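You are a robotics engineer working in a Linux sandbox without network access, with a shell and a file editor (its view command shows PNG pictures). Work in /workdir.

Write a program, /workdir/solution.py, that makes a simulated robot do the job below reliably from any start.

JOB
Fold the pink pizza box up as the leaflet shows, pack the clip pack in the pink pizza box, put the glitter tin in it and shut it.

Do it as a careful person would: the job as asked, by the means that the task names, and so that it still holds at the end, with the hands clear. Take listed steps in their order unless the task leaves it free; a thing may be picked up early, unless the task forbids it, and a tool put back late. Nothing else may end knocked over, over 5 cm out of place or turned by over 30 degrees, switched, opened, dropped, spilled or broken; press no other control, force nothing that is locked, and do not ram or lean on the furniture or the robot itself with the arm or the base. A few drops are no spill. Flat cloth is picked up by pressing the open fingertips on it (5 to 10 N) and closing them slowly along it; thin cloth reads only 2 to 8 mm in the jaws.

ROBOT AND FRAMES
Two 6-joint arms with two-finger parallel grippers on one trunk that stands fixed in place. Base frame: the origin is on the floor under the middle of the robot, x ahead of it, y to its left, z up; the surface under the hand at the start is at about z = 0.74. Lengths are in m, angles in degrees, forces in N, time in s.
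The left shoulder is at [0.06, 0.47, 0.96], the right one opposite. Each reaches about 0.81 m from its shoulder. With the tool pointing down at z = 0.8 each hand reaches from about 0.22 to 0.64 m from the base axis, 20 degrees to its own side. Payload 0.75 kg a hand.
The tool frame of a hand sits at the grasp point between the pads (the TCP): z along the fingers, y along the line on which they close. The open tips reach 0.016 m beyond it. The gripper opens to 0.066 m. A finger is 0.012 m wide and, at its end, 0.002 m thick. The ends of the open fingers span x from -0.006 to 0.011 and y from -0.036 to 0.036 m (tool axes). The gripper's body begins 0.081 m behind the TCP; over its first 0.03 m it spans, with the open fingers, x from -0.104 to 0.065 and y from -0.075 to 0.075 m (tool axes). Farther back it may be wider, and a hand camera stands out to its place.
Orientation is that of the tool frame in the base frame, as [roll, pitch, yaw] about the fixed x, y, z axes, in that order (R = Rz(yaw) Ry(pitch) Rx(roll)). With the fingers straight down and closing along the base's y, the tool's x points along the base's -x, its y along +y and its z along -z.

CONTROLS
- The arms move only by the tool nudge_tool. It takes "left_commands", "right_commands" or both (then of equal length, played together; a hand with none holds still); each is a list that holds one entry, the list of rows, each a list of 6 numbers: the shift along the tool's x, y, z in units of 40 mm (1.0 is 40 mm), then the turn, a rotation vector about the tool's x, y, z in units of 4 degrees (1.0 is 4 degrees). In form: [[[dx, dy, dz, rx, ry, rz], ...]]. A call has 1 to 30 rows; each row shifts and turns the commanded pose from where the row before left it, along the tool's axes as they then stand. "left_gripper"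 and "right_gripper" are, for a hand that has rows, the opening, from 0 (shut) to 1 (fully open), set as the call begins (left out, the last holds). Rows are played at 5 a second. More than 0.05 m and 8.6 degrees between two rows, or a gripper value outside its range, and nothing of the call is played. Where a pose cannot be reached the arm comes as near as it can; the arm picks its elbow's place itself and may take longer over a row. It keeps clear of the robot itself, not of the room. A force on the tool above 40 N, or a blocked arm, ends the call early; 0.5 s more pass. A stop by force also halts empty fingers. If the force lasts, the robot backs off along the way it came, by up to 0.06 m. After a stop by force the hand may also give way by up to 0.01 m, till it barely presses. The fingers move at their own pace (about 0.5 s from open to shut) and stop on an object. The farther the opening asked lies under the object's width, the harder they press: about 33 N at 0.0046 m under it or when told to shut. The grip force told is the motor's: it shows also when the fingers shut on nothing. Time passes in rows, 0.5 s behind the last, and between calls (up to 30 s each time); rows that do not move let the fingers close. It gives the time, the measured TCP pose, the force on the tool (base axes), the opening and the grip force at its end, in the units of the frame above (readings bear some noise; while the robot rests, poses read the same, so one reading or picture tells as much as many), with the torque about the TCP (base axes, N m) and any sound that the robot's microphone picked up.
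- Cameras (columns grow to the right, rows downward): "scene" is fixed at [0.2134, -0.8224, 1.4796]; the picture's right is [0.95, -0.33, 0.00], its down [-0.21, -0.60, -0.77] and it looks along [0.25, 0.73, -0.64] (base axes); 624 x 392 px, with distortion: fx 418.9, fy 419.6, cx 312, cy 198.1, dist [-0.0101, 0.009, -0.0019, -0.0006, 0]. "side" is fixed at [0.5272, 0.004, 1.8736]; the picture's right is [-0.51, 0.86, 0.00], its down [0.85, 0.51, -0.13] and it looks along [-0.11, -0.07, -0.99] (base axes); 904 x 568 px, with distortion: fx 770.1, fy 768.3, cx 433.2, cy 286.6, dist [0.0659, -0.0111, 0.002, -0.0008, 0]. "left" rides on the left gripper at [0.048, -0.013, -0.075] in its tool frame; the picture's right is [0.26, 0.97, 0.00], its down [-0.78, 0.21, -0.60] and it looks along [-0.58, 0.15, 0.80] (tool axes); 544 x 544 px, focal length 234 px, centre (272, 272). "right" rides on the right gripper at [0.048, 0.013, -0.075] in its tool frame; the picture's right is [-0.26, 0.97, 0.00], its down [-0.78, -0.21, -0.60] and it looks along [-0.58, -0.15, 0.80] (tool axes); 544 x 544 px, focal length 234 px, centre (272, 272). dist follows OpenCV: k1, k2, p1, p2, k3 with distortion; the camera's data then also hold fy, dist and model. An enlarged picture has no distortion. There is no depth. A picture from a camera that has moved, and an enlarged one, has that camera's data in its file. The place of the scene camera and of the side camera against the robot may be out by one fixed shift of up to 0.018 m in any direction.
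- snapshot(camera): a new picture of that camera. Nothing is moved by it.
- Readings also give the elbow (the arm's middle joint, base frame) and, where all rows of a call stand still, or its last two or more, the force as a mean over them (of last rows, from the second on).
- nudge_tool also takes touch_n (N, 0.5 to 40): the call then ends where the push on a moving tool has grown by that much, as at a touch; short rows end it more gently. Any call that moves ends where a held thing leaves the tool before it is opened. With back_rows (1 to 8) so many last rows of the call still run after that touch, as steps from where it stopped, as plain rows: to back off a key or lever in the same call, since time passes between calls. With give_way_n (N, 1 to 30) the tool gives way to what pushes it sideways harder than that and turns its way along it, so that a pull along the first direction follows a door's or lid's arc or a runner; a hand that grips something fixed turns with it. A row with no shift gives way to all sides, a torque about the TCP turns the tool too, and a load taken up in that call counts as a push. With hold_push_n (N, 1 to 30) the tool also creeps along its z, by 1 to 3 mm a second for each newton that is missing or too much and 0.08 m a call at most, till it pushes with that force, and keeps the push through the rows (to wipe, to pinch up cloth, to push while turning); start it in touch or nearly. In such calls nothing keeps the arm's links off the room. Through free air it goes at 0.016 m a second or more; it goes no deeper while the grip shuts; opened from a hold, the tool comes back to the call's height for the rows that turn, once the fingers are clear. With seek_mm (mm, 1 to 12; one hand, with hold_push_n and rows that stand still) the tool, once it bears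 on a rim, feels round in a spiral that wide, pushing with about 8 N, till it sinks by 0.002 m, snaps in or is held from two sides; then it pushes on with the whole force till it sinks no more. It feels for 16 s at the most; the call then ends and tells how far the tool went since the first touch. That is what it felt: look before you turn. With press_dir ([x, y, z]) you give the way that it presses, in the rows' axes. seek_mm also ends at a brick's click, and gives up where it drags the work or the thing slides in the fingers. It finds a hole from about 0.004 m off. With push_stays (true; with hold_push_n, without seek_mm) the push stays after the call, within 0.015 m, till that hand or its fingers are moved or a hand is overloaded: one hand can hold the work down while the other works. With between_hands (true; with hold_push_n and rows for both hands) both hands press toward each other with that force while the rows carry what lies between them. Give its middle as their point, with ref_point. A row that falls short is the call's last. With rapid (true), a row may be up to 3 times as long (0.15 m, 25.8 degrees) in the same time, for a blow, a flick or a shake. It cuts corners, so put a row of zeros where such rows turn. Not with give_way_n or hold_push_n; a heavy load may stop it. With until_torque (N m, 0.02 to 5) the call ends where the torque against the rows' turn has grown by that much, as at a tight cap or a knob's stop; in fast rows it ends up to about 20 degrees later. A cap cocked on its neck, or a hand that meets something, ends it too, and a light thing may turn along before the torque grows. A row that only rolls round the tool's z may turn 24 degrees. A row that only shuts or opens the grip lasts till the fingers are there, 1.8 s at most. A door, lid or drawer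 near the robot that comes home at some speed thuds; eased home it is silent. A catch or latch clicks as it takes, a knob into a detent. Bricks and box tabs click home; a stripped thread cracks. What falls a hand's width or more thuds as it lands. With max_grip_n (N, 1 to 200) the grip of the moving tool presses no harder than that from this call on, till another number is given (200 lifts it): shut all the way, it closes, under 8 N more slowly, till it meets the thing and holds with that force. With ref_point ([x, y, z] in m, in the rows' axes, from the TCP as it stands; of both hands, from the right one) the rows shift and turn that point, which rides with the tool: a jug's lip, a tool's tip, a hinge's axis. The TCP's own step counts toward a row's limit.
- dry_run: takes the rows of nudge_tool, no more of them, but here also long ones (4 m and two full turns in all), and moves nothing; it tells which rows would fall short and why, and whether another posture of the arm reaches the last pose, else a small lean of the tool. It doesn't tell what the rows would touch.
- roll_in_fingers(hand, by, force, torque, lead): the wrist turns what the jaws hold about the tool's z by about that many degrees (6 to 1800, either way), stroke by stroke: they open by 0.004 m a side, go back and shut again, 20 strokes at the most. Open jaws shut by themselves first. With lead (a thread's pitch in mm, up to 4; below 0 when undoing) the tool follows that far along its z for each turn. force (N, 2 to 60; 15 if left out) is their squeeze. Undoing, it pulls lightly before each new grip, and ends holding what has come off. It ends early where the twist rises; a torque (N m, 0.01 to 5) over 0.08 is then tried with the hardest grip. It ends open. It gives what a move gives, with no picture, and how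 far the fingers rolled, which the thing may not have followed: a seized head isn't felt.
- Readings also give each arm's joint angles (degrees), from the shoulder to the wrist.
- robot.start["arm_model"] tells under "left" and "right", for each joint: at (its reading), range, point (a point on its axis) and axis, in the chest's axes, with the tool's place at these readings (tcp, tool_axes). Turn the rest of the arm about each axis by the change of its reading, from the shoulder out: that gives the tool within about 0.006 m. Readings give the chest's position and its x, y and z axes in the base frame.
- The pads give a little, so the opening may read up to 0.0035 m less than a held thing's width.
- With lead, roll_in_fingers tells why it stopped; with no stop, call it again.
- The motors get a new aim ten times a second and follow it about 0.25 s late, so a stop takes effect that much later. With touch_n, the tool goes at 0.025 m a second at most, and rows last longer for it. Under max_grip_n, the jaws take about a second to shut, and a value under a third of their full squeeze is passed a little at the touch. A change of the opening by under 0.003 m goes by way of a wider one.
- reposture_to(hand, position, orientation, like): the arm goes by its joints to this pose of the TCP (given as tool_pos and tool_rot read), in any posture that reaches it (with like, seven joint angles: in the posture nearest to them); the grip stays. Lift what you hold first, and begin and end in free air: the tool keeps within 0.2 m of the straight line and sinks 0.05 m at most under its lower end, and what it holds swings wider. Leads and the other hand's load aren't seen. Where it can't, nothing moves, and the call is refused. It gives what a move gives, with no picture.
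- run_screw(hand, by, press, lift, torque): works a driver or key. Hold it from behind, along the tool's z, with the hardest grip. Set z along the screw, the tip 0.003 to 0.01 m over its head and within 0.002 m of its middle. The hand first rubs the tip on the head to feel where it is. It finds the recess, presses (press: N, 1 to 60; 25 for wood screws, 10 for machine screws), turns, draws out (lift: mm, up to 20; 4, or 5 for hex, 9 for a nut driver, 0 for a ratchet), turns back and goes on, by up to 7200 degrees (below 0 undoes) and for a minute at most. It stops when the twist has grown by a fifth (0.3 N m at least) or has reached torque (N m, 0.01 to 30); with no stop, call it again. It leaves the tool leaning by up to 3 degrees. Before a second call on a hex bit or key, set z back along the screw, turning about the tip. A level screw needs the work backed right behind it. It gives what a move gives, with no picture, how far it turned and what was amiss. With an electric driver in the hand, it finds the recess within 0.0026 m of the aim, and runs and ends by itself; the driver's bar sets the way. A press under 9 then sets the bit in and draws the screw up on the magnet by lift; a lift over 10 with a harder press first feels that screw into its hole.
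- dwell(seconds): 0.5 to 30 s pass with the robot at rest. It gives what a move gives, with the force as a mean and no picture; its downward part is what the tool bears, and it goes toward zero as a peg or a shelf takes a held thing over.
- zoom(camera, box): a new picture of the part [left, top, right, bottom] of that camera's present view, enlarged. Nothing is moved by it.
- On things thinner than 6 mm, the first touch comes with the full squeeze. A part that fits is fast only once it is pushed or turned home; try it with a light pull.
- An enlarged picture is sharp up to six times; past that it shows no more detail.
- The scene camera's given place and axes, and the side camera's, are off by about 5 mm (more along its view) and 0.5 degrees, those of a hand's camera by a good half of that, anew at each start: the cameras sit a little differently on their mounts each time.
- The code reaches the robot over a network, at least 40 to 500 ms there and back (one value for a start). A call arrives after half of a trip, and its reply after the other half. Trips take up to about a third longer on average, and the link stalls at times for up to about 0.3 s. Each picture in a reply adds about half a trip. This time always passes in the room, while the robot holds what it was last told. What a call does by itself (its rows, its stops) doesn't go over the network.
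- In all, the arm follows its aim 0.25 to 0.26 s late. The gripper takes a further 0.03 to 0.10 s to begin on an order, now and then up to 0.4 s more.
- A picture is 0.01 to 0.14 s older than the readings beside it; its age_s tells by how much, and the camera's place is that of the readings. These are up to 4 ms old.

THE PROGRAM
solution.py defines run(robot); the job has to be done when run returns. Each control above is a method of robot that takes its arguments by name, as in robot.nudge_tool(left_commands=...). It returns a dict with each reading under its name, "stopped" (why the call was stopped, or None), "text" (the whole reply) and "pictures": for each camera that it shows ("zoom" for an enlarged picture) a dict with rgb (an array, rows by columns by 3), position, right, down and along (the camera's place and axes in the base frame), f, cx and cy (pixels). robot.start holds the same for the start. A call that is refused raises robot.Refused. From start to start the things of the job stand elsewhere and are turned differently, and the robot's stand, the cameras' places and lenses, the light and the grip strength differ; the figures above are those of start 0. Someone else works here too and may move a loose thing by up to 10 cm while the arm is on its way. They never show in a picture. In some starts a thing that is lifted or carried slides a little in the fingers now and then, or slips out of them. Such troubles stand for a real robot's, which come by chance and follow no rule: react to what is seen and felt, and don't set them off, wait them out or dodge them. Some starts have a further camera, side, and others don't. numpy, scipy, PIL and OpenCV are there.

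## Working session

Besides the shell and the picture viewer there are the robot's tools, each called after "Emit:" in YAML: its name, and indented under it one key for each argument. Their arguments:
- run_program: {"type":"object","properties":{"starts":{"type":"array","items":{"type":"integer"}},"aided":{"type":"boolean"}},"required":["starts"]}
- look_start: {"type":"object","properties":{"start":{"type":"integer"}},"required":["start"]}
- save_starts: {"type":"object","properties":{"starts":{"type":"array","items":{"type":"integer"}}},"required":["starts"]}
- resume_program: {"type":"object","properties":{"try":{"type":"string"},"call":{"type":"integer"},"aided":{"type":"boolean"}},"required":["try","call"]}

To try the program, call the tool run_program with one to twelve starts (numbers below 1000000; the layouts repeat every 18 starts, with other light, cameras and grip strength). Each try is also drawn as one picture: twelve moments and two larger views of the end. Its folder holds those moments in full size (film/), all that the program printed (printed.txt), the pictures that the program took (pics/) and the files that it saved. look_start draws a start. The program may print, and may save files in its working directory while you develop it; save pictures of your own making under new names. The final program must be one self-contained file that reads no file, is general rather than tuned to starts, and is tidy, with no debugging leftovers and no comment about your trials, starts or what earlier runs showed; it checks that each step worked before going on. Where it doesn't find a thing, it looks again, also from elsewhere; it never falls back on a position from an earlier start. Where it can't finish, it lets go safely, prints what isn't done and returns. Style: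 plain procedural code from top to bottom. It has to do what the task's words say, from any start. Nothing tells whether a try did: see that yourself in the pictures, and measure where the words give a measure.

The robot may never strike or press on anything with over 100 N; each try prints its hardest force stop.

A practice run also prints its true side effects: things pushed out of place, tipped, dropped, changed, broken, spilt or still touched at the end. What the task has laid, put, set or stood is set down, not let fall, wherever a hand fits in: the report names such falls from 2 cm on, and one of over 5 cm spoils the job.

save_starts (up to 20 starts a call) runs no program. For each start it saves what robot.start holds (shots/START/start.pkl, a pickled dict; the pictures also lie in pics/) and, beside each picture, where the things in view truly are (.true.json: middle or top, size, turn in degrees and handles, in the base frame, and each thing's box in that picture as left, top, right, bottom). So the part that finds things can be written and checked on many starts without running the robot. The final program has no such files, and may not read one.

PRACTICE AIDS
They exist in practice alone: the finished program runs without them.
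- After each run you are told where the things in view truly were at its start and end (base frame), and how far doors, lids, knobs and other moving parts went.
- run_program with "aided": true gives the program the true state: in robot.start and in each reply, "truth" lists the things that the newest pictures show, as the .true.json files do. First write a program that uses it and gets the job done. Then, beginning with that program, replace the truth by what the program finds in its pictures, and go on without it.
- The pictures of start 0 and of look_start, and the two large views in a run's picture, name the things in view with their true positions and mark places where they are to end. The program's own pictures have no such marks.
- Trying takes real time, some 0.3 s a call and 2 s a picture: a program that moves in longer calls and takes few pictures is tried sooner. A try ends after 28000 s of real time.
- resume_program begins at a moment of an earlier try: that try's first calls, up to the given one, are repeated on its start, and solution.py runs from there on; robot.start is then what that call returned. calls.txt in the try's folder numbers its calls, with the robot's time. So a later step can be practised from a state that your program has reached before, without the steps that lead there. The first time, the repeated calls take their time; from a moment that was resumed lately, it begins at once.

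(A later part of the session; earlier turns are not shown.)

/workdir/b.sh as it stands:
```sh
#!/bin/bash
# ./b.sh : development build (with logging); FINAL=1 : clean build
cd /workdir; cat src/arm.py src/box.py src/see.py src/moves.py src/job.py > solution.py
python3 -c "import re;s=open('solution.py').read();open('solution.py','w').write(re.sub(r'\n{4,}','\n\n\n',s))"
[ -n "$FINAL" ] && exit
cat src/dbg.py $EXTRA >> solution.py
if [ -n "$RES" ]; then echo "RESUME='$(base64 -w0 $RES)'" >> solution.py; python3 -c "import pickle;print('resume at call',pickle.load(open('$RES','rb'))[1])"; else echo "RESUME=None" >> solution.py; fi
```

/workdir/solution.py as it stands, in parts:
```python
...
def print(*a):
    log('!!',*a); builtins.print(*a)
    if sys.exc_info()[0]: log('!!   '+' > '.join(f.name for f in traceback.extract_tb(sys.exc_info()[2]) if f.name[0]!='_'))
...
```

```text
truly, at the start (base frame, m): pink pizza box middle [0.368, -0.097, 0.741], turned 177.0 degrees; clip pack middle [0.38, 0.23, 0.754], turned -146.0 degrees; pink pizza box inside top [0.368, -0.099, 0.743], turned 177.0 degrees; glitter tin middle [0.318, 0.338, 0.754], turned -160.0 degrees; pink pizza box right side middle [0.242, -0.091, 0.741], turned to 0.0 degrees (shut 90.0, open 0.0); pink pizza box back wall middle [0.362, -0.228, 0.741], turned to -0.0 degrees (shut 90.0, open 0.0); pink pizza box front wall middle [0.374, 0.034, 0.741], turned to -0.0 degrees (shut 90.0, open 0.0); pink pizza box right back ear middle [0.236, -0.222, 0.741], turned to 0.0 degrees (shut 90.0, open 0.0); pink pizza box left side middle [0.494, -0.103, 0.741], turned to 0.0 degrees (shut 90.0, open 0.0); pink pizza box wall top middle [0.375, 0.062, 0.741], turned to -0.0 degrees (shut 90.0,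 open 0.0); pink pizza box right front ear middle [0.248, 0.041, 0.741], turned to -0.0 degrees (shut 90.0, open 0.0); pink pizza box inner wall middle [0.377, 0.089, 0.741], turned to 0.0 degrees (shut 90.0, open 0.0); pink pizza box left back ear middle [0.488, -0.234, 0.741], turned to 0.0 degrees (shut 90.0, open 0.0); goods tray middle [0.353, 0.278, 0.745], turned -150.0 degrees; pink pizza box left front ear middle [0.5, 0.029, 0.741], turned to -0.0 degrees (shut 90.0, open 0.0); pink pizza box lid middle [0.356, -0.354, 0.741], turned to 0.0 degrees (shut 90.0, open 0.0)
truly, at the end (base frame, m): pink pizza box middle [0.389, -0.09, 0.741], turned -180.0 degrees; clip pack middle [0.348, -0.083, 0.753], turned 0.0 degrees; pink pizza box inside top [0.389, -0.092, 0.743], turned -180.0 degrees; glitter tin middle [0.412, -0.015, 0.769], turned 141.0 degrees; pink pizza box lid flap middle [0.389, -0.428, 0.857], turned to 73.4 degrees (shut 90.0, open 0.0); pink pizza box right lid wing middle [0.292, -0.332, 0.818], turned to 90.5 degrees (shut 90.0, open 0.0); pink pizza box lid middle [0.389, -0.336, 0.799], turned to -1.8 degrees (shut 90.0, open 0.0); pink pizza box left lid wing middle [0.485, -0.332, 0.818], turned to 94.1 degrees (shut 90.0, open 0.0); goods tray middle [0.353, 0.278, 0.745], turned -150.0 degrees; pink pizza box wall top middle [0.389, 0.013, 0.791], turned to 80.8 degrees (shut 90.0, open 0.0); pink pizza box right front ear middle [0.316, 0.013, 0.766], turned to 89.6 degrees (shut 90.0, open 0.0); pink pizza box front wall middle [0.389, 0.017, 0.766], turned to 89.5 degrees (shut 90.0, open 0.0); pink pizza box inner wall middle [0.389, 0.01, 0.768], turned to 98.2 degrees (shut 90.0, open 0.0); pink pizza box back wall middle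 [0.389, -0.219, 0.751], turned to 23.7 degrees (shut 90.0, open 0.0); pink pizza box right back ear middle [0.315, -0.194, 0.766], turned to 88.0 degrees (shut 90.0, open 0.0); pink pizza box left front ear middle [0.461, 0.013, 0.766], turned to 89.6 degrees (shut 90.0, open 0.0)
truly, parts that move: pink pizza box right side turns from 90 (shut) to 0 (open) degrees: 0 at the start, 0 to 160.4 on the way, 90.4 at the end; pink pizza box back wall turns from 90 (shut) to 0 (open) degrees: -0 at the start, -0.4 to 90.5 on the way, 23.7 at the end; pink pizza box front wall turns from 90 (shut) to 0 (open) degrees: -0 at the start, -0.6 to 90.6 on the way, 89.5 at the end; pink pizza box right back ear turns from 90 (shut) to 0 (open) degrees: 0 at the start, -76.4 to 170.7 on the way, 88 at the end; pink pizza box left side turns from 90 (shut) to 0 (open) degrees: 0 at the start, 0 to 147.8 on the way, 90.6 at the end; pink pizza box wall top turns from 90 (shut) to 0 (open) degrees: -0 at the start, -0.4 to 97.6 on the way, 80.8 at the end; pink pizza box right front ear turns from 90 (shut) to 0 (open) degrees: -0 at the start, -76.4 to 171.3 on the way, 89.6 at the end; pink pizza box inner wall turns from 90 (shut) to 0 (open) degrees: 0 at the start, 0 to 109.1 on the way, 98.2 at the end
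Setback at putting in the glitter tin: the left hand has no hold on the glitter tin.
Setback at putting in the glitter tin: the glitter tin is not found.
Setback at putting in the glitter tin: the glitter tin is not found.
Setback at putting in the glitter tin: the glitter tin is not found.
Not done: putting in the glitter tin; shutting the lid.

start 309: the program ran to its end; ended at 985 s after 567 calls; force stops 2, the hardest at 44 N; side effects: none; picture: runs/045_start309/film.png
truly, at the start (base frame, m): pink pizza box middle [0.468, -0.133, 0.741], turned 177.0 degrees; clip pack middle [0.53, 0.217, 0.754], turned 76.0 degrees; pink pizza box inside top [0.468, -0.135, 0.743], turned 177.0 degrees; glitter tin middle [0.649, 0.178, 0.754], turned 62.0 degrees; pink pizza box right side middle [0.342, -0.126, 0.741], turned to 0.0 degrees (shut 90.0, open 0.0); pink pizza box right back ear middle [0.335, -0.257, 0.741], turned to 0.0 degrees (shut 90.0, open 0.0); pink pizza box right front ear middle [0.35, 0.006, 0.741], turned to -0.0 degrees (shut 90.0, open 0.0); pink pizza box back wall middle [0.46, -0.264, 0.741], turned to -0.0 degrees (shut 90.0, open 0.0); pink pizza box front wall middle [0.475, -0.002, 0.741], turned to -0.0 degrees (shut 90.0, open 0.0); pink pizza box wall top middle [0.477, 0.026, 0.741], turned to -0.0 degrees (shut 90.0, open 0.0); pink pizza box right lid wing middle [0.337, -0.387, 0.741], turned to 0.0 degrees (shut 90.0, open 0.0); pink pizza box inner wall middle [0.479, 0.053, 0.741], turned to 0.0 degrees (shut 90.0, open 0.0); pink pizza box left side middle [0.594, -0.141, 0.741], turned to 0.0 degrees (shut 90.0, open 0.0); pink pizza box lid middle [0.453, -0.39, 0.741], turned to 0.0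 degrees (shut 90.0, open 0.0); pink pizza box left back ear middle [0.586, -0.271, 0.741], turned to 0.0 degrees (shut 90.0, open 0.0); pink pizza box left front ear middle [0.601, -0.008, 0.741], turned to -0.0 degrees (shut 90.0, open 0.0)
truly, at the end (base frame, m): pink pizza box middle [0.4, -0.087, 0.741], turned -178.0 degrees; clip pack middle [0.357, -0.083, 0.753], turned 1.0 degrees; pink pizza box inside top [0.401, -0.089, 0.743], turned -178.0 degrees; glitter tin middle [0.44, -0.053, 0.753], turned 46.0 degrees; pink pizza box wall top middle [0.397, 0.017, 0.791], turned to 83.4 degrees (shut 90.0, open 0.0); pink pizza box right front ear middle [0.324, 0.014, 0.766], turned to 89.6 degrees (shut 90.0, open 0.0); pink pizza box front wall middle [0.396, 0.02, 0.766], turned to 89.5 degrees (shut 90.0, open 0.0); pink pizza box inner wall middle [0.397, 0.013, 0.767], turned to 95.7 degrees (shut 90.0, open 0.0); pink pizza box lid flap middle [0.397, 0.009, 0.767], turned to 88.7 degrees (shut 90.0, open 0.0); pink pizza box right back ear middle [0.33, -0.193, 0.766], turned to 90.2 degrees (shut 90.0, open 0.0); pink pizza box back wall middle [0.405, -0.194, 0.766], turned to 89.4 degrees (shut 90.0, open 0.0); pink pizza box left front ear middle [0.469, 0.019, 0.766], turned to 89.6 degrees (shut 90.0, open 0.0); pink pizza box left back ear middle [0.479, -0.187, 0.766], turned to 89.6 degrees (shut 90.0, open 0.0); goods tray middle [0.585, 0.204, 0.745], turned 71.0 degrees; pink pizza box lid middle [0.401, -0.092, 0.789], turned to 91.4 degrees (shut 90.0, open 0.0); pink pizza box right lid wing middle [0.304, -0.093, 0.77], turned to 90.8 degrees (shut 90.0, open 0.0)
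truly, parts that move: pink pizza box right side turns from 90 (shut) to 0 (open) degrees: 0 at the start, 0 to 150.7 on the way, 89.5 at the end; pink pizza box right back ear turns from 90 (shut) to 0 (open) degrees: 0 at the start, -41.4 to 172 on the way, 90.2 at the end; pink pizza box right front ear turns from 90 (shut) to 0 (open) degrees: -0 at the start, -41.3 to 172 on the way, 89.6 at the end; pink pizza box back wall turns from 90 (shut) to 0 (open) degrees: -0 at the start, -0.5 to 90.7 on the way, 89.4 at the end; pink pizza box front wall turns from 90 (shut) to 0 (open) degrees: -0 at the start, -0.4 to 90.6 on the way, 89.5 at the end; pink pizza box wall top turns from 90 (shut) to 0 (open) degrees: -0 at the start, -0.4 to 97.2 on the way, 83.4 at the end; pink pizza box right lid wing turns from 90 (shut) to 0 (open) degrees: 0 at the start, 0 to 162.6 on the way, 90.8 at the end; pink pizza box inner wall turns from 90 (shut) to 0 (open) degrees: 0 at the start, 0 to 108.9 on the way, 95.7 at the end
Setback at packing the clip pack: the left hand has no hold on the clip pack.
Setback at putting in the glitter tin: the left hand has no hold on the glitter tin.
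The box is folded, packed and shut.

start 310: the program ran to its end; ended at 869 s after 532 calls; force stops 3, the hardest at 48 N; side effects: none; picture: runs/045_start310/film.png
truly, at the start (base frame, m): pink pizza box middle [0.376, -0.162, 0.741], turned -160.0 degrees; clip pack middle [0.384, 0.262, 0.754], turned -2.0 degrees; pink pizza box inside top [0.376, -0.164, 0.743], turned -160.0 degrees; glitter tin middle [0.372, 0.138, 0.754], turned -16.0 degrees; pink pizza box left side middle [0.494, -0.119, 0.741], turned to 0.0 degrees (shut 90.0, open 0.0); pink pizza box back wall middle [0.42, -0.286, 0.741], turned to -0.0 degrees (shut 90.0, open 0.0); pink pizza box right side middle [0.257, -0.206, 0.741], turned to 0.0 degrees (shut 90.0, open 0.0); pink pizza box front wall middle [0.331, -0.039, 0.741], turned to -0.0 degrees (shut 90.0, open 0.0); pink pizza box wall top middle [0.321, -0.013, 0.741], turned to -0.0 degrees (shut 90.0, open 0.0); pink pizza box left back ear middle [0.539, -0.242, 0.741], turned to 0.0 degrees (shut 90.0, open 0.0); pink pizza box right back ear middle [0.302, -0.328, 0.741], turned to 0.0 degrees (shut 90.0, open 0.0); pink pizza box left front ear middle [0.449, 0.005, 0.741], turned to -0.0 degrees (shut 90.0, open 0.0); pink pizza box right front ear middle [0.212, -0.081, 0.741], turned to -0.0 degrees (shut 90.0, open 0.0); pink pizza box inner wall middle [0.312, 0.013, 0.741], turned to 0.0 degrees (shut 90.0, open 0.0); goods tray middle [0.379, 0.208, 0.745], turned -6.0 degrees; pink pizza box lid middle [0.464, -0.404, 0.741], turned to 0.0 degrees (shut 90.0, open 0.0)
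truly, at the end (base frame, m): pink pizza box middle [0.392, -0.097, 0.741], turned -179.0 degrees; clip pack middle [0.348, -0.094, 0.753], turned -178.0 degrees; pink pizza box inside top [0.392, -0.099, 0.743], turned -179.0 degrees; glitter tin middle [0.429, -0.061, 0.753], turned 61.0 degrees; goods tray middle [0.379, 0.208, 0.745], turned -6.0 degrees; pink pizza box wall top middle [0.389, 0.006, 0.791], turned to 83.8 degrees (shut 90.0, open 0.0); pink pizza box right front ear middle [0.317, 0.004, 0.766], turned to 89.6 degrees (shut 90.0, open 0.0); pink pizza box front wall middle [0.389, 0.01, 0.766], turned to 89.4 degrees (shut 90.0, open 0.0); pink pizza box right back ear middle [0.32, -0.202, 0.766], turned to 89.8 degrees (shut 90.0, open 0.0); pink pizza box inner wall middle [0.389, 0.002, 0.767], turned to 95.3 degrees (shut 90.0, open 0.0); pink pizza box lid flap middle [0.389, -0.001, 0.764], turned to 88.7 degrees (shut 90.0, open 0.0); pink pizza box back wall middle [0.394, -0.204, 0.766], turned to 90.2 degrees (shut 90.0, open 0.0); pink pizza box left front ear middle [0.462, 0.008, 0.766], turned to 89.6 degrees (shut 90.0, open 0.0); pink pizza box lid middle [0.392, -0.102, 0.787], turned to 91.6 degrees (shut 90.0, open 0.0); pink pizza box right side middle [0.29, -0.1, 0.766], turned to 89.9 degrees (shut 90.0, open 0.0); pink pizza box right lid wing middle [0.295, -0.102, 0.768], turned to 91.8 degrees (shut 90.0, open 0.0)
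truly, parts that move: pink pizza box left side turns from 90 (shut) to 0 (open) degrees: 0 at the start, 0 to 148 on the way, 89.4 at the end; pink pizza box back wall turns from 90 (shut) to 0 (open) degrees: -0 at the start, -0.5 to 90.6 on the way, 90.2 at the end; pink pizza box right side turns from 90 (shut) to 0 (open) degrees: 0 at the start, 0 to 158.3 on the way, 89.9 at the end; pink pizza box front wall turns from 90 (shut) to 0 (open) degrees: -0 at the start, -0.5 to 90.6 on the way, 89.4 at the end; pink pizza box wall top turns from 90 (shut) to 0 (open) degrees: -0 at the start, -0.3 to 98.1 on the way, 83.8 at the end; pink pizza box left back ear turns from 90 (shut) to 0 (open) degrees: 0 at the start, -27.8 to 171.6 on the way, 91.2 at the end; pink pizza box right back ear turns from 90 (shut) to 0 (open) degrees: 0 at the start, -67.9 to 170.6 on the way, 89.8 at the end; pink pizza box left front ear turns from 90 (shut) to 0 (open) degrees: -0 at the start, -27.6 to 169.5 on the way, 89.6 at the end
The box is folded, packed and shut.

start 311: the program ran to its end; ended at 943 s after 539 calls; force stops 1, the hardest at 40 N; side effects: none; picture: runs/045_start311/film.png
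truly, at the start (base frame, m): pink pizza box middle [0.357, -0.105, 0.741], turned -175.0 degrees; clip pack middle [0.447, 0.214, 0.754], turned 115.0 degrees; pink pizza box inside top [0.357, -0.106, 0.743], turned -175.0 degrees; glitter tin middle [0.564, 0.258, 0.754], turned 101.0 degrees; pink pizza box right side middle [0.231, -0.116, 0.741], turned to 0.0 degrees (shut 90.0, open 0.0); pink pizza box front wall middle [0.345, 0.026, 0.741], turned to -0.0 degrees (shut 90.0, open 0.0); pink pizza box wall top middle [0.342, 0.054, 0.741], turned to -0.0 degrees (shut 90.0, open 0.0); pink pizza box left side middle [0.482, -0.093, 0.741], turned to 0.0 degrees (shut 90.0, open 0.0); pink pizza box back wall middle [0.369, -0.235, 0.741], turned to -0.0 degrees (shut 90.0, open 0.0); pink pizza box right front ear middle [0.219, 0.016, 0.741], turned to -0.0 degrees (shut 90.0, open 0.0); pink pizza box inner wall middle [0.339, 0.081, 0.741], turned to 0.0 degrees (shut 90.0, open 0.0); pink pizza box left front ear middle [0.47, 0.039, 0.741], turned to -0.0 degrees (shut 90.0, open 0.0); pink pizza box right back ear middle [0.244, -0.246, 0.741], turned to 0.0 degrees (shut 90.0, open 0.0); pink pizza box left back ear middle [0.494, -0.223, 0.741], turned to 0.0 degrees (shut 90.0, open 0.0); pink pizza box lid middle [0.381, -0.361, 0.741], turned to 0.0 degrees (shut 90.0, open 0.0); pink pizza box right lid wing middle [0.265, -0.375, 0.741], turned to 0.0 degrees (shut 90.0, open 0.0)
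truly, at the end (base frame, m): pink pizza box middle [0.391, -0.095, 0.741], turned -176.0 degrees; clip pack middle [0.352, -0.095, 0.753], turned -176.0 degrees; glitter tin middle [0.426, -0.06, 0.753], turned 134.0 degrees; pink pizza box wall top middle [0.384, 0.008, 0.791], turned to 82.6 degrees (shut 90.0, open 0.0); pink pizza box right front ear middle [0.312, 0.003, 0.766], turned to 89.6 degrees (shut 90.0, open 0.0); pink pizza box front wall middle [0.384, 0.011, 0.766], turned to 89.5 degrees (shut 90.0, open 0.0); goods tray middle [0.499, 0.234, 0.745], turned 111.0 degrees; pink pizza box right back ear middle [0.324, -0.203, 0.766], turned to 89.7 degrees (shut 90.0, open 0.0); pink pizza box inner wall middle [0.384, 0.004, 0.767], turned to 96.5 degrees (shut 90.0, open 0.0); pink pizza box lid flap middle [0.384, 0.001, 0.764], turned to 88.6 degrees (shut 90.0, open 0.0); pink pizza box back wall middle [0.398, -0.201, 0.766], turned to 90.2 degrees (shut 90.0, open 0.0); pink pizza box left front ear middle [0.456, 0.013, 0.766], turned to 89.6 degrees (shut 90.0, open 0.0); pink pizza box left back ear middle [0.471, -0.193, 0.766], turned to 90.0 degrees (shut 90.0, open 0.0); pink pizza box lid middle [0.391, -0.1, 0.787], turned to 91.7 degrees (shut 90.0, open 0.0); pink pizza box right lid wing middle [0.294, -0.104, 0.768], turned to 90.8 degrees (shut 90.0, open 0.0); pink pizza box right side middle [0.29, -0.102, 0.766], turned to 90.8 degrees (shut 90.0, open 0.0)
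truly, parts that move: pink pizza box right side turns from 90 (shut) to 0 (open) degrees: 0 at the start, 0 to 151.7 on the way, 90.8 at the end; pink pizza box front wall turns from 90 (shut) to 0 (open) degrees: -0 at the start, -0.6 to 90.6 on the way, 89.5 at the end; pink pizza box wall top turns from 90 (shut) to 0 (open) degrees: -0 at the start, -0.5 to 97.8 on the way, 82.6 at the end; pink pizza box left side turns from 90 (shut) to 0 (open) degrees: 0 at the start, 0 to 149.7 on the way, 90.4 at the end; pink pizza box back wall turns from 90 (shut) to 0 (open) degrees: -0 at the start, -0.2 to 90.6 on the way, 90.2 at the end; pink pizza box right front ear turns from 90 (shut) to 0 (open) degrees: -0 at the start, -45.6 to 172 on the way, 89.6 at the end; pink pizza box inner wall turns from 90 (shut) to 0 (open) degrees: 0 at the start, 0 to 108.4 on the way, 96.5 at the end; pink pizza box left front ear turns from 90 (shut) to 0 (open) degrees: -0 at the start, -35.1 to 167.5 on the way, 89.6 at the end
Setback at packing the clip pack: the clip pack does not lie well inside the box.
The box is folded, packed and shut.
```

```bash
cd /workdir; for s in 310 308 303 306; do echo "== $s"; sed -n '/CP back_wall/,/CP glitter/p' runs/045_start$s/log.txt | grep -v -E "^(rise|open_jaws|release)" | cut -c1-150 | head -32; done; grep -h TIGHT runs/045_*/log.txt | grep carry | sort | uniq -c
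```

```text
== 310
CP back_wall 465 t750
SEEN n469 l 231/232 P393,-95,1 d5,0  0.3s
INJECT 4 []
GOOD n471 clip pack (array([385., 263.]), 88) (array([384., 262., 754.]), 88.0, 0)
GOOD n473 clip pack (array([386., 263.]), 88) (array([384., 262., 754.]), 88.0, 0)
stow n474 t771 l -2,358,12 e0,-1,1 F0,-0,2 w66.1  B388,-96,1 c-4,358,14,0 g-18,234,14,0
stow n475 t773 l -1,358,11 e1,-1,0 F-1,-0,3 w48.3  B388,-96,1 c-3,359,14,0 g-18,234,14,0
stow n476 t774 l -3,360,76 e-0,1,-2 F-1,-0,-2 w48.3 fbe=89 B388,-96,1 c-4,360,79,0 g-18,234,14,0
stow n477 t780 l -43,6,74 e-1,1,-4 F-3,5,-0 w48.3  B388,-96,1 c-49,2,77,0 g-18,234,14,0
stow n478 t782 l -42,5,10 e0,-0,2 F-3,6,6 w48.3  B390,-99,1 c-47,1,13,0 g-18,234,14,0
GOOD n482 clip pack (array([349.1, -93.3]), 272) (array([344., -94., 753.]), -88.0, 0)
CP clip_pack 482 t786
SEEN n485 l 208/208 P392,-97,1 d5,1  0.3s
GOOD n487 glitter tin (array([373., 139.]), 66) (array([372., 138., 754.]), 74.0, 0)
GOOD n489 glitter tin (array([375., 138.]), 78) (array([372., 138., 754.]), 74.0, 0)
stow n490 t801 l -12,237,10 e1,1,-1 F-1,1,2 w66.3  B388,-98,1 c-49,5,13,0 g-15,236,14,0
stow n491 t804 l -11,236,9 e1,0,-2 F-0,0,4 w50.8  B388,-98,1 c-49,5,13,0 g-14,235,14,0
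stow n492 t805 l -12,237,76 e-0,1,-2 F-0,-1,-3 w50.8  B388,-98,1 c-49,5,13,0 g-15,236,81,0
stow n493 t808 l 40,37,75 e-2,2,-3 F-3,4,-1 w50.8  B388,-98,1 c-49,5,13,0 g34,36,81,0
stow n494 t810 l 39,35,8 e-3,0,-0 F-2,4,2 w50.8  B388,-98,1 c-49,5,13,0 g34,33,14,0
GOOD n498 glitter tin (array([430. , -59.3]), 150) (array([426., -61., 753.]), 151.0, 0)
CP glitter_tin 498 t814
== 308
CP back_wall 471 t693
SEEN n475 l 208/209 P388,-94,-0 d-2,-2  0.4s
INJECT 9 [('glitter tin', 'drop', 0.85)]
GOOD n477 clip pack (array([379., 227.]), 304) (array([380., 230., 754.]), -56.0, 0)
GOOD n479 clip pack (array([379., 228.]), 304) (array([380., 230., 754.]), -56.0, 0)
stow n481 t716 l -9,324,9 e1,1,-2 F1,0,1 w65.9  B390,-92,0 c-9,324,14,0 g-71,432,14,0
stow n482 t717 l -9,324,9 e1,2,-2 F0,-0,2 w47.9  B390,-92,0 c-7,326,14,0 g-71,432,14,0
stow n483 t719 l -10,324,77 e-1,1,-1 F1,-1,-2 w47.9  B390,-92,0 c-8,325,82,0 g-71,432,14,0
stow n484 t724 l -45,5,76 e-3,0,-2 F-3,4,-0 w47.9  B390,-92,0 c-42,10,81,0 g-71,432,14,0
stow n485 t725 l -42,5,7 e-0,0,-1 F-1,2,6 w47.9  B390,-92,0 c-39,9,13,0 g-71,432,14,0
GOOD n489 clip pack (array([345.3, -85.4]), 90) (array([348., -83., 753.]), 90.0, 0)
CP clip_pack 489 t729
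SEEN n492 l 205/209 P387,-92,0 d-2,-3  0.3s
GOOD n494 glitter tin (array([316., 336.]), 288) (array([318., 338., 754.]), -70.0, 0)
GOOD n496 glitter tin (array([317., 337.]), 282) (array([318., 338., 754.]), -70.0, 0)
stow n497 t744 l -71,431,10 e-2,1,-1 F-2,-0,1 w66.3 fbe=88 B389,-90,0 c-39,10,13,0 g-68,431,14,0
stow n498 t746 l -69,431,10 e-0,1,-1 F-1,0,3 w50.5  B389,-90,0 c-39,10,13,0 g-69,433,14,0
stow n499 t748 l -67,430,77 e2,1,-1 F0,1,-3 w50.5  B389,-90,0 c-39,10,13,0 g-67,432,81,0
stow n500 t751 l 22,96,77 e-4,1,-1 F-2,2,-1 w50.5  B389,-90,0 c-39,10,13,0 g24,97,82,0
stow n501 t753 l 22,95,78 e-3,0,-0 F-3,3,0 w59.7  B389,-90,0 c-39,10,13,0 g25,78,29,95
stow n502 t755 l 22,94,78 e-3,0,-0 F-2,3,1 w0.0  B389,-90,0 c-39,10,13,0 g25,78,29,95
DROPPED
stow n503 t756 l 40,36,76 e-2,1,-2 F-3,4,1 w0.0  B389,-90,0 c-39,10,13,0 g25,78,29,95
!! Setback at putting in the glitter tin: the left hand has no hold on the glitter tin.
!!   run > glitter_tin > stow > stow > check_hold
SEEN n511 l 216/226 P387,-92,0 d-2,-3  0.3s
GOOD n513 glitter tin None (array([412., -15., 769.]), 231.0, 95)
GOOD n515 glitter tin None (array([412., -15., 769.]), 231.0, 95)
GOOD n517 glitter tin None (array([412., -15., 769.]), 231.0, 95)
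GOOD n519 glitter tin None (array([412., -15., 769.]), 231.0, 95)
GOOD n521 glitter tin None (array([412., -15., 769.]), 231.0, 95)
GOOD n523 glitter tin None (array([412., -15., 769.]), 231.0, 95)
== 303
CP back_wall 485 t719
SEEN n489 l 239/241 P391,-95,1 d9,3  0.3s
INJECT 3 [('clip pack', 'drop', 1.0)]
GOOD n491 clip pack (array([371., 292.]), 187) (array([368., 289., 754.]), 187.0, 0)
GOOD n493 clip pack (array([371., 291.]), 187) (array([368., 289., 754.]), 187.0, 0)
stow n494 t737 l -14,387,9 e1,1,-2 F1,1,2 w66.2  B383,-98,0 c-19,384,14,0 g105,390,14,0
stow n495 t739 l -15,387,8 e1,1,-3 F2,-1,3 w48.4  B383,-98,0 c-20,384,14,0 g105,390,14,0
stow n496 t741 l -18,388,75 e-2,1,-3 F0,-0,-3 w48.4  B383,-98,0 c-22,385,80,0 g105,390,14,0
stow n497 t745 l -46,5,75 e-4,-0,-3 F-3,4,-1 w48.4  B383,-98,0 c-56,4,79,0 g105,390,14,0
stow n498 t746 l -45,4,74 e-3,-1,-4 F1,-1,0 w60.1  B383,-98,0 c-56,3,13,0 g105,390,14,0
stow n499 t748 l -45,4,74 e-3,-1,-4 F0,-0,-0 w0.0  B383,-98,0 c-56,3,13,0 g105,390,14,0
DROPPED
stow n500 t750 l -45,4,74 e-3,-1,-4 F-0,0,-0 w0.0  B383,-98,0 c-56,3,13,0 g105,390,14,0
!! Setback at packing the clip pack: the left hand has no hold on the clip pack.
!!   run > clip_pack > stow > stow > check_hold
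SEEN n508 l 247/249 P391,-95,1 d9,3  0.3s
GOOD n510 clip pack None (array([336., -93., 753.]), -90.0, 0)
GOOD n512 clip pack None (array([336., -93., 753.]), -90.0, 0)
GOOD n514 clip pack (array([344.7, -90.4]), 270) (array([336., -93., 753.]), -90.0, 0)
GOOD n516 clip pack (array([344.7, -91.4]), 270) (array([336., -93., 753.]), -90.0, 0)
stow n517 t780 l -47,5,11 e-0,1,0 F1,-1,2 w65.9  B379,-96,1 c-60,4,13,0 g105,390,14,0
stow n518 t782 l -49,6,8 e-2,1,-3 F-1,2,3 w48.3  B379,-96,1 c-59,4,13,0 g105,390,14,0
stow n519 t784 l -48,4,74 e-1,-1,-4 F1,-2,-2 w48.3  B379,-96,1 c-58,2,79,0 g105,390,14,0
stow n520 t785 l -42,5,76 e-0,-0,-2 F-2,4,0 w48.2  B379,-96,1 c-53,3,80,0 g105,390,14,0
stow n521 t787 l -42,5,8 e-0,0,0 F-0,0,6 w48.2  B379,-96,1 c-52,4,13,0 g105,390,14,0
GOOD n525 clip pack (array([348.6, -90. ]), 272) (array([340., -92., 753.]), -88.0, 0)
CP clip_pack 525 t791
SEEN n528 l 205/208 P387,-93,2 d8,3  0.2s
GOOD n530 glitter tin (array([495., 300.]), 180) (array([492., 296., 754.]), 173.0, 0)
GOOD n532 glitter tin (array([496., 300.]), 186) (array([492., 296., 754.]), 173.0, 0)
stow n533 t805 l 123,390,10 e1,1,-1 F1,0,2 w66.2  B379,-96,1 c-47,3,13,0 g118,386,14,0
stow n534 t807 l 122,390,9 e-0,0,-2 F-1,0,2 w50.9  B379,-96,1 c-47,3,13,0 g117,387,14,0
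== 306
CP back_wall 492 t836
SEEN n496 l 198/200 P395,-94,2 d8,1  0.4s
INJECT 7 [('clip pack', 'shift', 0.048), ('glitter tin', 'shift', 0.012)]
GOOD n498 clip pack (array([488., 326.]), 19) (array([485., 324., 754.]), 19.0, 0)
GOOD n500 clip pack (array([487., 327.]), 19) (array([485., 324., 754.]), 19.0, 0)
stow n501 t857 l 60,403,12 e1,-2,1 F0,-1,1 w65.7  B387,-96,2 c103,416,14,0 g-19,388,14,0
stow n502 t859 l 60,403,11 e1,-1,0 F0,-0,1 w47.8  B387,-96,2 c103,417,14,0 g-19,388,14,0
stow n503 t860 l 105,419,76 e-1,0,-2 F-0,-0,-3 w47.8  B387,-96,2 c148,431,79,0 g-19,388,14,0
stow n504 t865 l -43,5,75 e-1,0,-3 F-3,6,-0 w47.8  B387,-96,2 c-52,-41,73,4 g-19,388,14,0
stow n505 t867 l -43,5,11 e-1,0,3 F-4,6,7 w47.8  B388,-97,2 c-50,-42,13,0 g-19,388,14,0
GOOD n509 clip pack (array([ 355.3, -137.3]), 272) (array([ 346., -138.,  753.]), -88.0, 0)
GOOD n511 clip pack (array([ 353.5, -135.9]), 272) (array([ 346., -138.,  753.]), -88.0, 0)
!! Setback at packing the clip pack: the clip pack does not lie well inside the box.
!!   run > clip_pack > stow > stow
SEEN n516 l 207/212 P395,-95,2 d8,0  0.2s
GOOD n518 clip pack None (array([ 346., -138.,  753.]), -88.0, 0)
GOOD n520 clip pack None (array([ 346., -138.,  753.]), -88.0, 0)
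GOOD n522 clip pack (array([ 354.5, -135.7]), 272) (array([ 346., -138.,  753.]), -88.0, 0)
GOOD n524 clip pack None (array([ 346., -138.,  753.]), -88.0, 0)
GOOD n526 clip pack None (array([ 346., -138.,  753.]), -88.0, 0)
GOOD n528 clip pack None (array([ 346., -138.,  753.]), -88.0, 0)
GOOD n530 clip pack (array([ 354.5, -135.7]), 272) (array([ 346., -138.,  753.]), -88.0, 0)
stow n532 t923 l -42,-37,7 e0,1,-4 F-2,5,2 w65.9  B387,-96,2 c-51,-41,13,0 g-18,389,14,0
stow n533 t925 l -41,-38,8 e1,0,-3 F-3,5,2 w48.0  B387,-96,2 c-49,-42,14,0 g-18,389,14,0
stow n534 t927 l -42,-38,75 e1,1,-3 F3,-5,-2 w48.0  B387,-96,2 c-50,-42,82,0 g-18,389,14,0
stow n535 t928 l -40,8,75 e2,3,-3 F3,-5,-2 w48.0  B387,-96,2 c-47,4,82,0 g-18,389,14,0
stow n536 t930 l -41,7,7 e1,2,-1 F-3,4,2 w48.0  B387,-96,2 c-47,3,13,0 g-18,389,14,0
GOOD n540 clip pack (array([354.3, -66.2]), 91) (array([347., -93., 753.]), -88.0, 0)
GOOD n542 clip pack (array([354.5, -91.7]), 272) (array([347., -93., 753.]), -88.0, 0)
CP clip_pack 542 t939
SEEN n544 l 191/192 P394,-95,2 d8,0  0.2s
GOOD n546 glitter tin (array([367., 294.]), -6) (array([364., 292., 754.]), 5.0, 0)
      1 TIGHT left carry_poses 34 room 45 ease 0.40
      1 TIGHT left carry_poses 34 room 45 ease 0.48
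```

View /workdir/runs/045_start308/film.png

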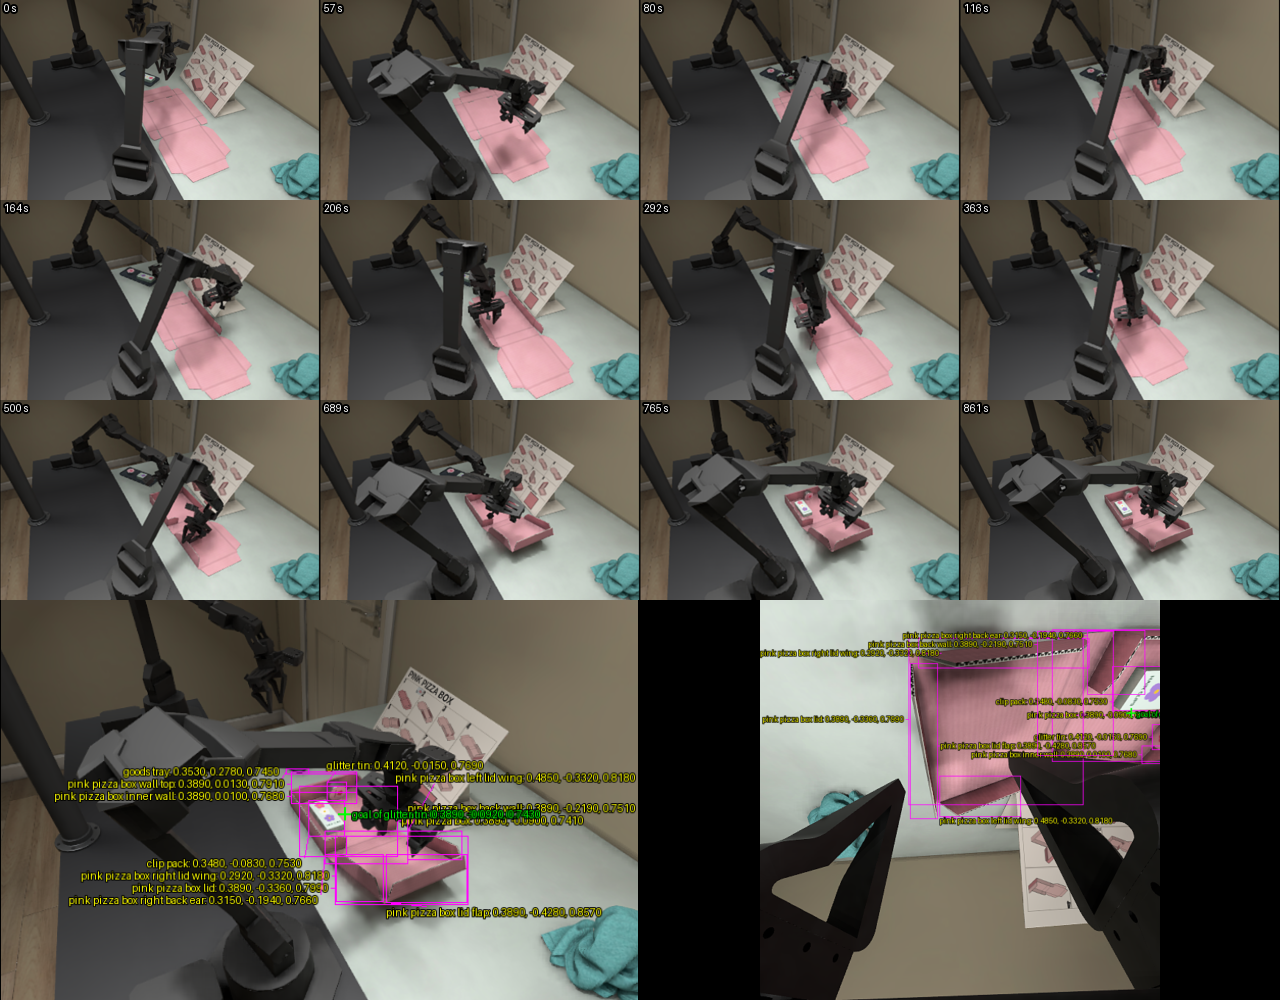

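```bash
cd /workdir && FINAL=1 ./b.sh && python3 -c "import ast;ast.parse(open('solution.py').read());print('ok')" && grep -n -i -E "dbg|debug|inject|pickle|truth|open\(" solution.py; mkdir -p keep/final2 && cp solution.py keep/final2/ && cp -r src keep/final2/ && diff keep/final1/solution.py solution.py
```

```text
ok
776a777,783
> def box_view(hand, u, v, view):
>     """Pose from which the hand looks at this point of the box, or None if it has no room there."""
>     R = leaning(hand, at(u, v, 0), *view)
>     pose = (at(u, v, 0) + R[:, 2] * max(0.178, box_height() + 0.08) / R[2, 2], R)
>     return pose if ease(hand, [pose]) >= -1 and room(hand, pose) >= -0.01 else None
> 
> 
779c786
<     before, shots, height = BOX['pose'], [], max(0.178, box_height() + 0.08)
---
>     before, shots = BOX['pose'], []
782,784c789,790
<             R = leaning(hand, at(u, v, 0), *view)
<             pose = (at(u, v, 0) + R[:, 2] * height / R[2, 2], R)
<             if ease(hand, [pose]) < -1 or room(hand, pose) < -0.01:
---
>             pose = box_view(hand, u, v, view)
>             if pose is None:
787c793
<                 fly(hand, pose, height - 0.06)
---
>                 fly(hand, pose, pose[0][2] - TABLE - 0.06)
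1221,1222c1227,1229
< def locate(hand, name):
<     """The middle and the heading of a thing, wherever it lies on this hand's side of the table."""
---
> def locate(hand, name, packed=False):
>     """The middle and the heading of a thing, wherever it lies in the box or on this hand's side of the table."""
>     inside, outside = [(box_view(hand, 0, 20, view), at(0, 0, 0), 0.13) for view in BOX_VIEWS[:3]], []
1225,1229c1232,1239
<         fly(hand, (point, tool_axes(-side * 0.15 - EZ, side)))
<         open_jaws(hand)
<         found = find_good(take_picture(hand), name, point - side * 0.08, 0.33)
<         if found:
<             return found
---
>         outside.append(((point, tool_axes(-side * 0.15 - EZ, side)), point - side * 0.08, 0.33))
>     for pose, centre, radius in inside + outside if packed else outside[:2] + inside + outside[2:]:
>         if pose:
>             fly(hand, pose)
>             open_jaws(hand)
>             found = find_good(take_picture(hand), name, centre, radius)
>             if found:
>                 return found
1232a1243,1247
> def near_wall(point):
>     u, v, _ = np.abs((point - at(0, 0, 0)) @ turn([0, 0, BOX['pose'][2]]))
>     return abs(max(u - 0.101, v - 0.104)) < 0.012
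> 
> 
1243c1258,1259
<                     choices.append(([take, lifted(take, 0.078), lifted(put, 0.078), put], tilt))
---
>                     cramped = any(near_wall(centre + take[1][:, 1] * finger) for finger in (-0.036, 0.036))
>                     choices.append(([take, lifted(take, 0.078), lifted(put, 0.078), put], tilt + cramped))
1273,1274c1289,1290
<     shot = take_picture(hand)
<     centre, heading = find_good(shot, name, put[0], 0.13) or find_good(shot, name, put[0], 0.02, 0.35) or locate(hand, name)
---
>     found = find_good(take_picture(hand), name, put[0], 0.13, 0.35)
>     centre, heading = found if found and np.linalg.norm((found[0] - put[0])[:2]) < 0.015 else locate(hand, name, packed=True)
1436c1452
<     WORLD['pack'] = stow('left', 'clip pack', lambda heading: (heading, heading + 180), [(42, 15, -90), (-42, 15, -90)])
---
>     WORLD['pack'] = stow('left', 'clip pack', lambda heading: (heading, heading + 180), [(42, 5, -90), (-42, 5, -90)])
```

Emit:
run_program:
  starts: [312,313,314,315,316,317,318,319,320,321,322,323]
  aided: false

```text
start 312: the program ran to its end; ended at 844 s after 515 calls; force stops 5, the hardest at 46 N; side effects: none; picture: runs/046_start312/film.png
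truly, at the start (base frame, m): pink pizza box middle [0.311, -0.076, 0.741], turned -157.0 degrees; clip pack middle [0.344, 0.34, 0.754], turned 58.0 degrees; pink pizza box inside top [0.311, -0.077, 0.743], turned -157.0 degrees; glitter tin middle [0.445, 0.266, 0.754], turned 44.0 degrees; goods tray middle [0.388, 0.307, 0.745], turned 54.0 degrees; pink pizza box left front ear middle [0.374, 0.096, 0.741], turned to -0.0 degrees (shut 90.0, open 0.0); pink pizza box front wall middle [0.259, 0.045, 0.741], turned to -0.0 degrees (shut 90.0, open 0.0); pink pizza box inner wall middle [0.237, 0.096, 0.741], turned to 0.0 degrees (shut 90.0, open 0.0); pink pizza box wall top middle [0.248, 0.071, 0.741], turned to -0.0 degrees (shut 90.0, open 0.0); pink pizza box left side middle [0.427, -0.026, 0.741], turned to 0.0 degrees (shut 90.0, open 0.0); pink pizza box right side middle [0.195, -0.126, 0.741], turned to 0.0 degrees (shut 90.0, open 0.0); pink pizza box back wall middle [0.362, -0.196, 0.741], turned to -0.0 degrees (shut 90.0, open 0.0); pink pizza box left back ear middle [0.478, -0.146, 0.741], turned to 0.0 degrees (shut 90.0, open 0.0); pink pizza box right back ear middle [0.246, -0.246, 0.741], turned to 0.0 degrees (shut 90.0, open 0.0); box leaflet middle [0.649, -0.143, 0.873], turned -84.0 degrees
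truly, at the end (base frame, m): pink pizza box middle [0.402, -0.084, 0.741], turned -179.0 degrees; clip pack middle [0.359, -0.081, 0.753], turned -179.0 degrees; pink pizza box inside top [0.402, -0.086, 0.743], turned -179.0 degrees; glitter tin middle [0.44, -0.047, 0.753], turned 121.0 degrees; goods tray middle [0.389, 0.307, 0.745], turned 54.0 degrees; pink pizza box wall top middle [0.4, 0.019, 0.791], turned to 81.4 degrees (shut 90.0, open 0.0); pink pizza box front wall middle [0.4, 0.023, 0.766], turned to 89.5 degrees (shut 90.0, open 0.0); pink pizza box inner wall middle [0.4, 0.016, 0.767], turned to 97.6 degrees (shut 90.0, open 0.0); pink pizza box lid flap middle [0.4, 0.012, 0.764], turned to 89.0 degrees (shut 90.0, open 0.0); pink pizza box right back ear middle [0.33, -0.189, 0.766], turned to 89.9 degrees (shut 90.0, open 0.0); pink pizza box left front ear middle [0.472, 0.021, 0.766], turned to 89.6 degrees (shut 90.0, open 0.0); pink pizza box back wall middle [0.404, -0.19, 0.766], turned to 90.4 degrees (shut 90.0, open 0.0); pink pizza box left back ear middle [0.479, -0.186, 0.766], turned to 89.9 degrees (shut 90.0, open 0.0); pink pizza box lid middle [0.402, -0.089, 0.787], turned to 91.4 degrees (shut 90.0, open 0.0); pink pizza box right side middle [0.3, -0.086, 0.766], turned to 89.4 degrees (shut 90.0, open 0.0); pink pizza box right lid wing middle [0.306, -0.088, 0.768], turned to 91.8 degrees (shut 90.0, open 0.0)
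truly, parts that move: pink pizza box left front ear turns from 90 (shut) to 0 (open) degrees: -0 at the start, -24.2 to 167 on the way, 89.6 at the end; pink pizza box front wall turns from 90 (shut) to 0 (open) degrees: -0 at the start, -0.3 to 90.7 on the way, 89.5 at the end; pink pizza box inner wall turns from 90 (shut) to 0 (open) degrees: 0 at the start, 0 to 110.1 on the way, 97.6 at the end; pink pizza box wall top turns from 90 (shut) to 0 (open) degrees: -0 at the start, -0.4 to 98.5 on the way, 81.4 at the end; pink pizza box left side turns from 90 (shut) to 0 (open) degrees: 0 at the start, 0 to 146.5 on the way, 89.4 at the end; pink pizza box right side turns from 90 (shut) to 0 (open) degrees: 0 at the start, 0 to 151.5 on the way, 89.4 at the end; pink pizza box back wall turns from 90 (shut) to 0 (open) degrees: -0 at the start, -0.4 to 90.6 on the way, 90.4 at the end; pink pizza box left back ear turns from 90 (shut) to 0 (open) degrees: 0 at the start, -24.6 to 170.6 on the way, 89.9 at the end
The box is folded, packed and shut.

start 313: the program ran to its end; ended at 971 s after 538 calls; force stops 2, the hardest at 42 N; side effects: none; picture: runs/046_start313/film.png
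truly, at the start (base frame, m): pink pizza box middle [0.302, -0.176, 0.741], turned -171.0 degrees; clip pack middle [0.33, 0.13, 0.754], turned -154.0 degrees; pink pizza box inside top [0.302, -0.178, 0.743], turned -171.0 degrees; glitter tin middle [0.283, 0.245, 0.754], turned -168.0 degrees; pink pizza box back wall middle [0.322, -0.306, 0.741], turned to -0.0 degrees (shut 90.0, open 0.0); pink pizza box left back ear middle [0.446, -0.286, 0.741], turned to 0.0 degrees (shut 90.0, open 0.0); pink pizza box left side middle [0.426, -0.157, 0.741], turned to 0.0 degrees (shut 90.0, open 0.0); pink pizza box inner wall middle [0.273, 0.008, 0.741], turned to 0.0 degrees (shut 90.0, open 0.0); pink pizza box wall top middle [0.277, -0.019, 0.741], turned to -0.0 degrees (shut 90.0, open 0.0); pink pizza box lid middle [0.341, -0.431, 0.741], turned to 0.0 degrees (shut 90.0, open 0.0); pink pizza box right back ear middle [0.197, -0.325, 0.741], turned to 0.0 degrees (shut 90.0, open 0.0); pink pizza box front wall middle [0.282, -0.046, 0.741], turned to -0.0 degrees (shut 90.0, open 0.0); pink pizza box left lid wing middle [0.456, -0.416, 0.741], turned to 0.0 degrees (shut 90.0, open 0.0); pink pizza box right side middle [0.177, -0.195, 0.741], turned to 0.0 degrees (shut 90.0, open 0.0); goods tray middle [0.309, 0.181, 0.745], turned -158.0 degrees; pink pizza box left front ear middle [0.406, -0.026, 0.741], turned to -0.0 degrees (shut 90.0, open 0.0)
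truly, at the end (base frame, m): pink pizza box middle [0.388, -0.101, 0.741], turned -178.0 degrees; clip pack middle [0.344, -0.1, 0.753], turned 1.0 degrees; pink pizza box inside top [0.388, -0.103, 0.743], turned -178.0 degrees; glitter tin middle [0.427, -0.069, 0.753], turned -91.0 degrees; goods tray middle [0.309, 0.181, 0.745], turned -158.0 degrees; pink pizza box wall top middle [0.385, 0.003, 0.791], turned to 81.9 degrees (shut 90.0, open 0.0); pink pizza box right back ear middle [0.316, -0.206, 0.766], turned to 90.6 degrees (shut 90.0, open 0.0); pink pizza box front wall middle [0.385, 0.006, 0.766], turned to 89.5 degrees (shut 90.0, open 0.0); pink pizza box inner wall middle [0.385, -0.001, 0.767], turned to 97.2 degrees (shut 90.0, open 0.0); pink pizza box back wall middle [0.391, -0.208, 0.766], turned to 89.7 degrees (shut 90.0, open 0.0); pink pizza box lid flap middle [0.385, -0.005, 0.764], turned to 88.0 degrees (shut 90.0, open 0.0); pink pizza box left front ear middle [0.457, 0.004, 0.766], turned to 89.6 degrees (shut 90.0, open 0.0); pink pizza box left back ear middle [0.464, -0.202, 0.766], turned to 89.9 degrees (shut 90.0, open 0.0); pink pizza box lid middle [0.388, -0.106, 0.787], turned to 92.2 degrees (shut 90.0, open 0.0); pink pizza box right lid wing middle [0.292, -0.106, 0.768], turned to 92.5 degrees (shut 90.0, open 0.0); pink pizza box right side middle [0.286, -0.104, 0.766], turned to 89.8 degrees (shut 90.0, open 0.0)
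truly, parts that move: pink pizza box back wall turns from 90 (shut) to 0 (open) degrees: -0 at the start, -0.5 to 90.6 on the way, 89.7 at the end; pink pizza box left back ear turns from 90 (shut) to 0 (open) degrees: 0 at the start, -22 to 172 on the way, 89.9 at the end; pink pizza box left side turns from 90 (shut) to 0 (open) degrees: 0 at the start, 0 to 145.2 on the way, 89.8 at the end; pink pizza box inner wall turns from 90 (shut) to 0 (open) degrees: 0 at the start, 0 to 109.5 on the way, 97.2 at the end; pink pizza box wall top turns from 90 (shut) to 0 (open) degrees: -0 at the start, -0.4 to 98.6 on the way, 81.9 at the end; pink pizza box lid turns from 90 (shut) to 0 (open) degrees: 0 at the start, -1.7 to 92.2 on the way, 92.2 at the end; pink pizza box right back ear turns from 90 (shut) to 0 (open) degrees: 0 at the start, -26.6 to 172 on the way, 90.6 at the end; pink pizza box front wall turns from 90 (shut) to 0 (open) degrees: -0 at the start, -0.5 to 91.4 on the way, 89.5 at the end
Setback at the inner wall and its tabs: the left hand has no hold on the front.
The box is folded, packed and shut.

start 314: the program ran to its end; ended at 973 s after 527 calls; force stops 3, the hardest at 45 N; side effects: none; picture: runs/046_start314/film.png
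truly, at the start (base frame, m): pink pizza box middle [0.28, -0.071, 0.741], turned -169.0 degrees; clip pack middle [0.404, 0.322, 0.754], turned -70.0 degrees; pink pizza box inside top [0.281, -0.073, 0.743], turned -169.0 degrees; glitter tin middle [0.284, 0.287, 0.754], turned -84.0 degrees; pink pizza box left side middle [0.404, -0.047, 0.741], turned to 0.0 degrees (shut 90.0, open 0.0); pink pizza box left front ear middle [0.379, 0.083, 0.741], turned to -0.0 degrees (shut 90.0, open 0.0); pink pizza box front wall middle [0.255, 0.058, 0.741], turned to -0.0 degrees (shut 90.0, open 0.0); pink pizza box left back ear middle [0.429, -0.175, 0.741], turned to 0.0 degrees (shut 90.0, open 0.0); pink pizza box back wall middle [0.305, -0.2, 0.741], turned to -0.0 degrees (shut 90.0, open 0.0); pink pizza box wall top middle [0.25, 0.085, 0.741], turned to -0.0 degrees (shut 90.0, open 0.0); pink pizza box inner wall middle [0.245, 0.112, 0.741], turned to 0.0 degrees (shut 90.0, open 0.0); pink pizza box right side middle [0.156, -0.095, 0.741], turned to 0.0 degrees (shut 90.0, open 0.0); goods tray middle [0.351, 0.306, 0.745], turned -74.0 degrees; box leaflet middle [0.638, -0.065, 0.873], turned -80.0 degrees; pink pizza box right back ear middle [0.182, -0.223, 0.741], turned to 0.0 degrees (shut 90.0, open 0.0); pink pizza box left lid wing middle [0.444, -0.305, 0.741], turned to 0.0 degrees (shut 90.0, open 0.0)
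truly, at the end (base frame, m): pink pizza box middle [0.402, -0.093, 0.741], turned -177.0 degrees; clip pack middle [0.36, -0.091, 0.753], turned -177.0 degrees; pink pizza box inside top [0.402, -0.095, 0.743], turned -177.0 degrees; glitter tin middle [0.444, -0.056, 0.753], turned -6.0 degrees; goods tray middle [0.351, 0.306, 0.745], turned -74.0 degrees; pink pizza box wall top middle [0.397, 0.01, 0.791], turned to 80.8 degrees (shut 90.0, open 0.0); pink pizza box right back ear middle [0.334, -0.2, 0.766], turned to 90.4 degrees (shut 90.0, open 0.0); pink pizza box front wall middle [0.396, 0.013, 0.766], turned to 89.5 degrees (shut 90.0, open 0.0); pink pizza box inner wall middle [0.397, 0.006, 0.768], turned to 98.2 degrees (shut 90.0, open 0.0); pink pizza box lid flap middle [0.397, 0.003, 0.764], turned to 88.4 degrees (shut 90.0, open 0.0); pink pizza box back wall middle [0.408, -0.2, 0.766], turned to 89.9 degrees (shut 90.0, open 0.0); pink pizza box left front ear middle [0.469, 0.014, 0.766], turned to 89.6 degrees (shut 90.0, open 0.0); pink pizza box left back ear middle [0.482, -0.192, 0.766], turned to 89.6 degrees (shut 90.0, open 0.0); pink pizza box right lid wing middle [0.306, -0.101, 0.768], turned to 91.3 degrees (shut 90.0, open 0.0); pink pizza box lid middle [0.402, -0.098, 0.787], turned to 91.9 degrees (shut 90.0, open 0.0); pink pizza box right side middle [0.301, -0.099, 0.766], turned to 90.1 degrees (shut 90.0, open 0.0)
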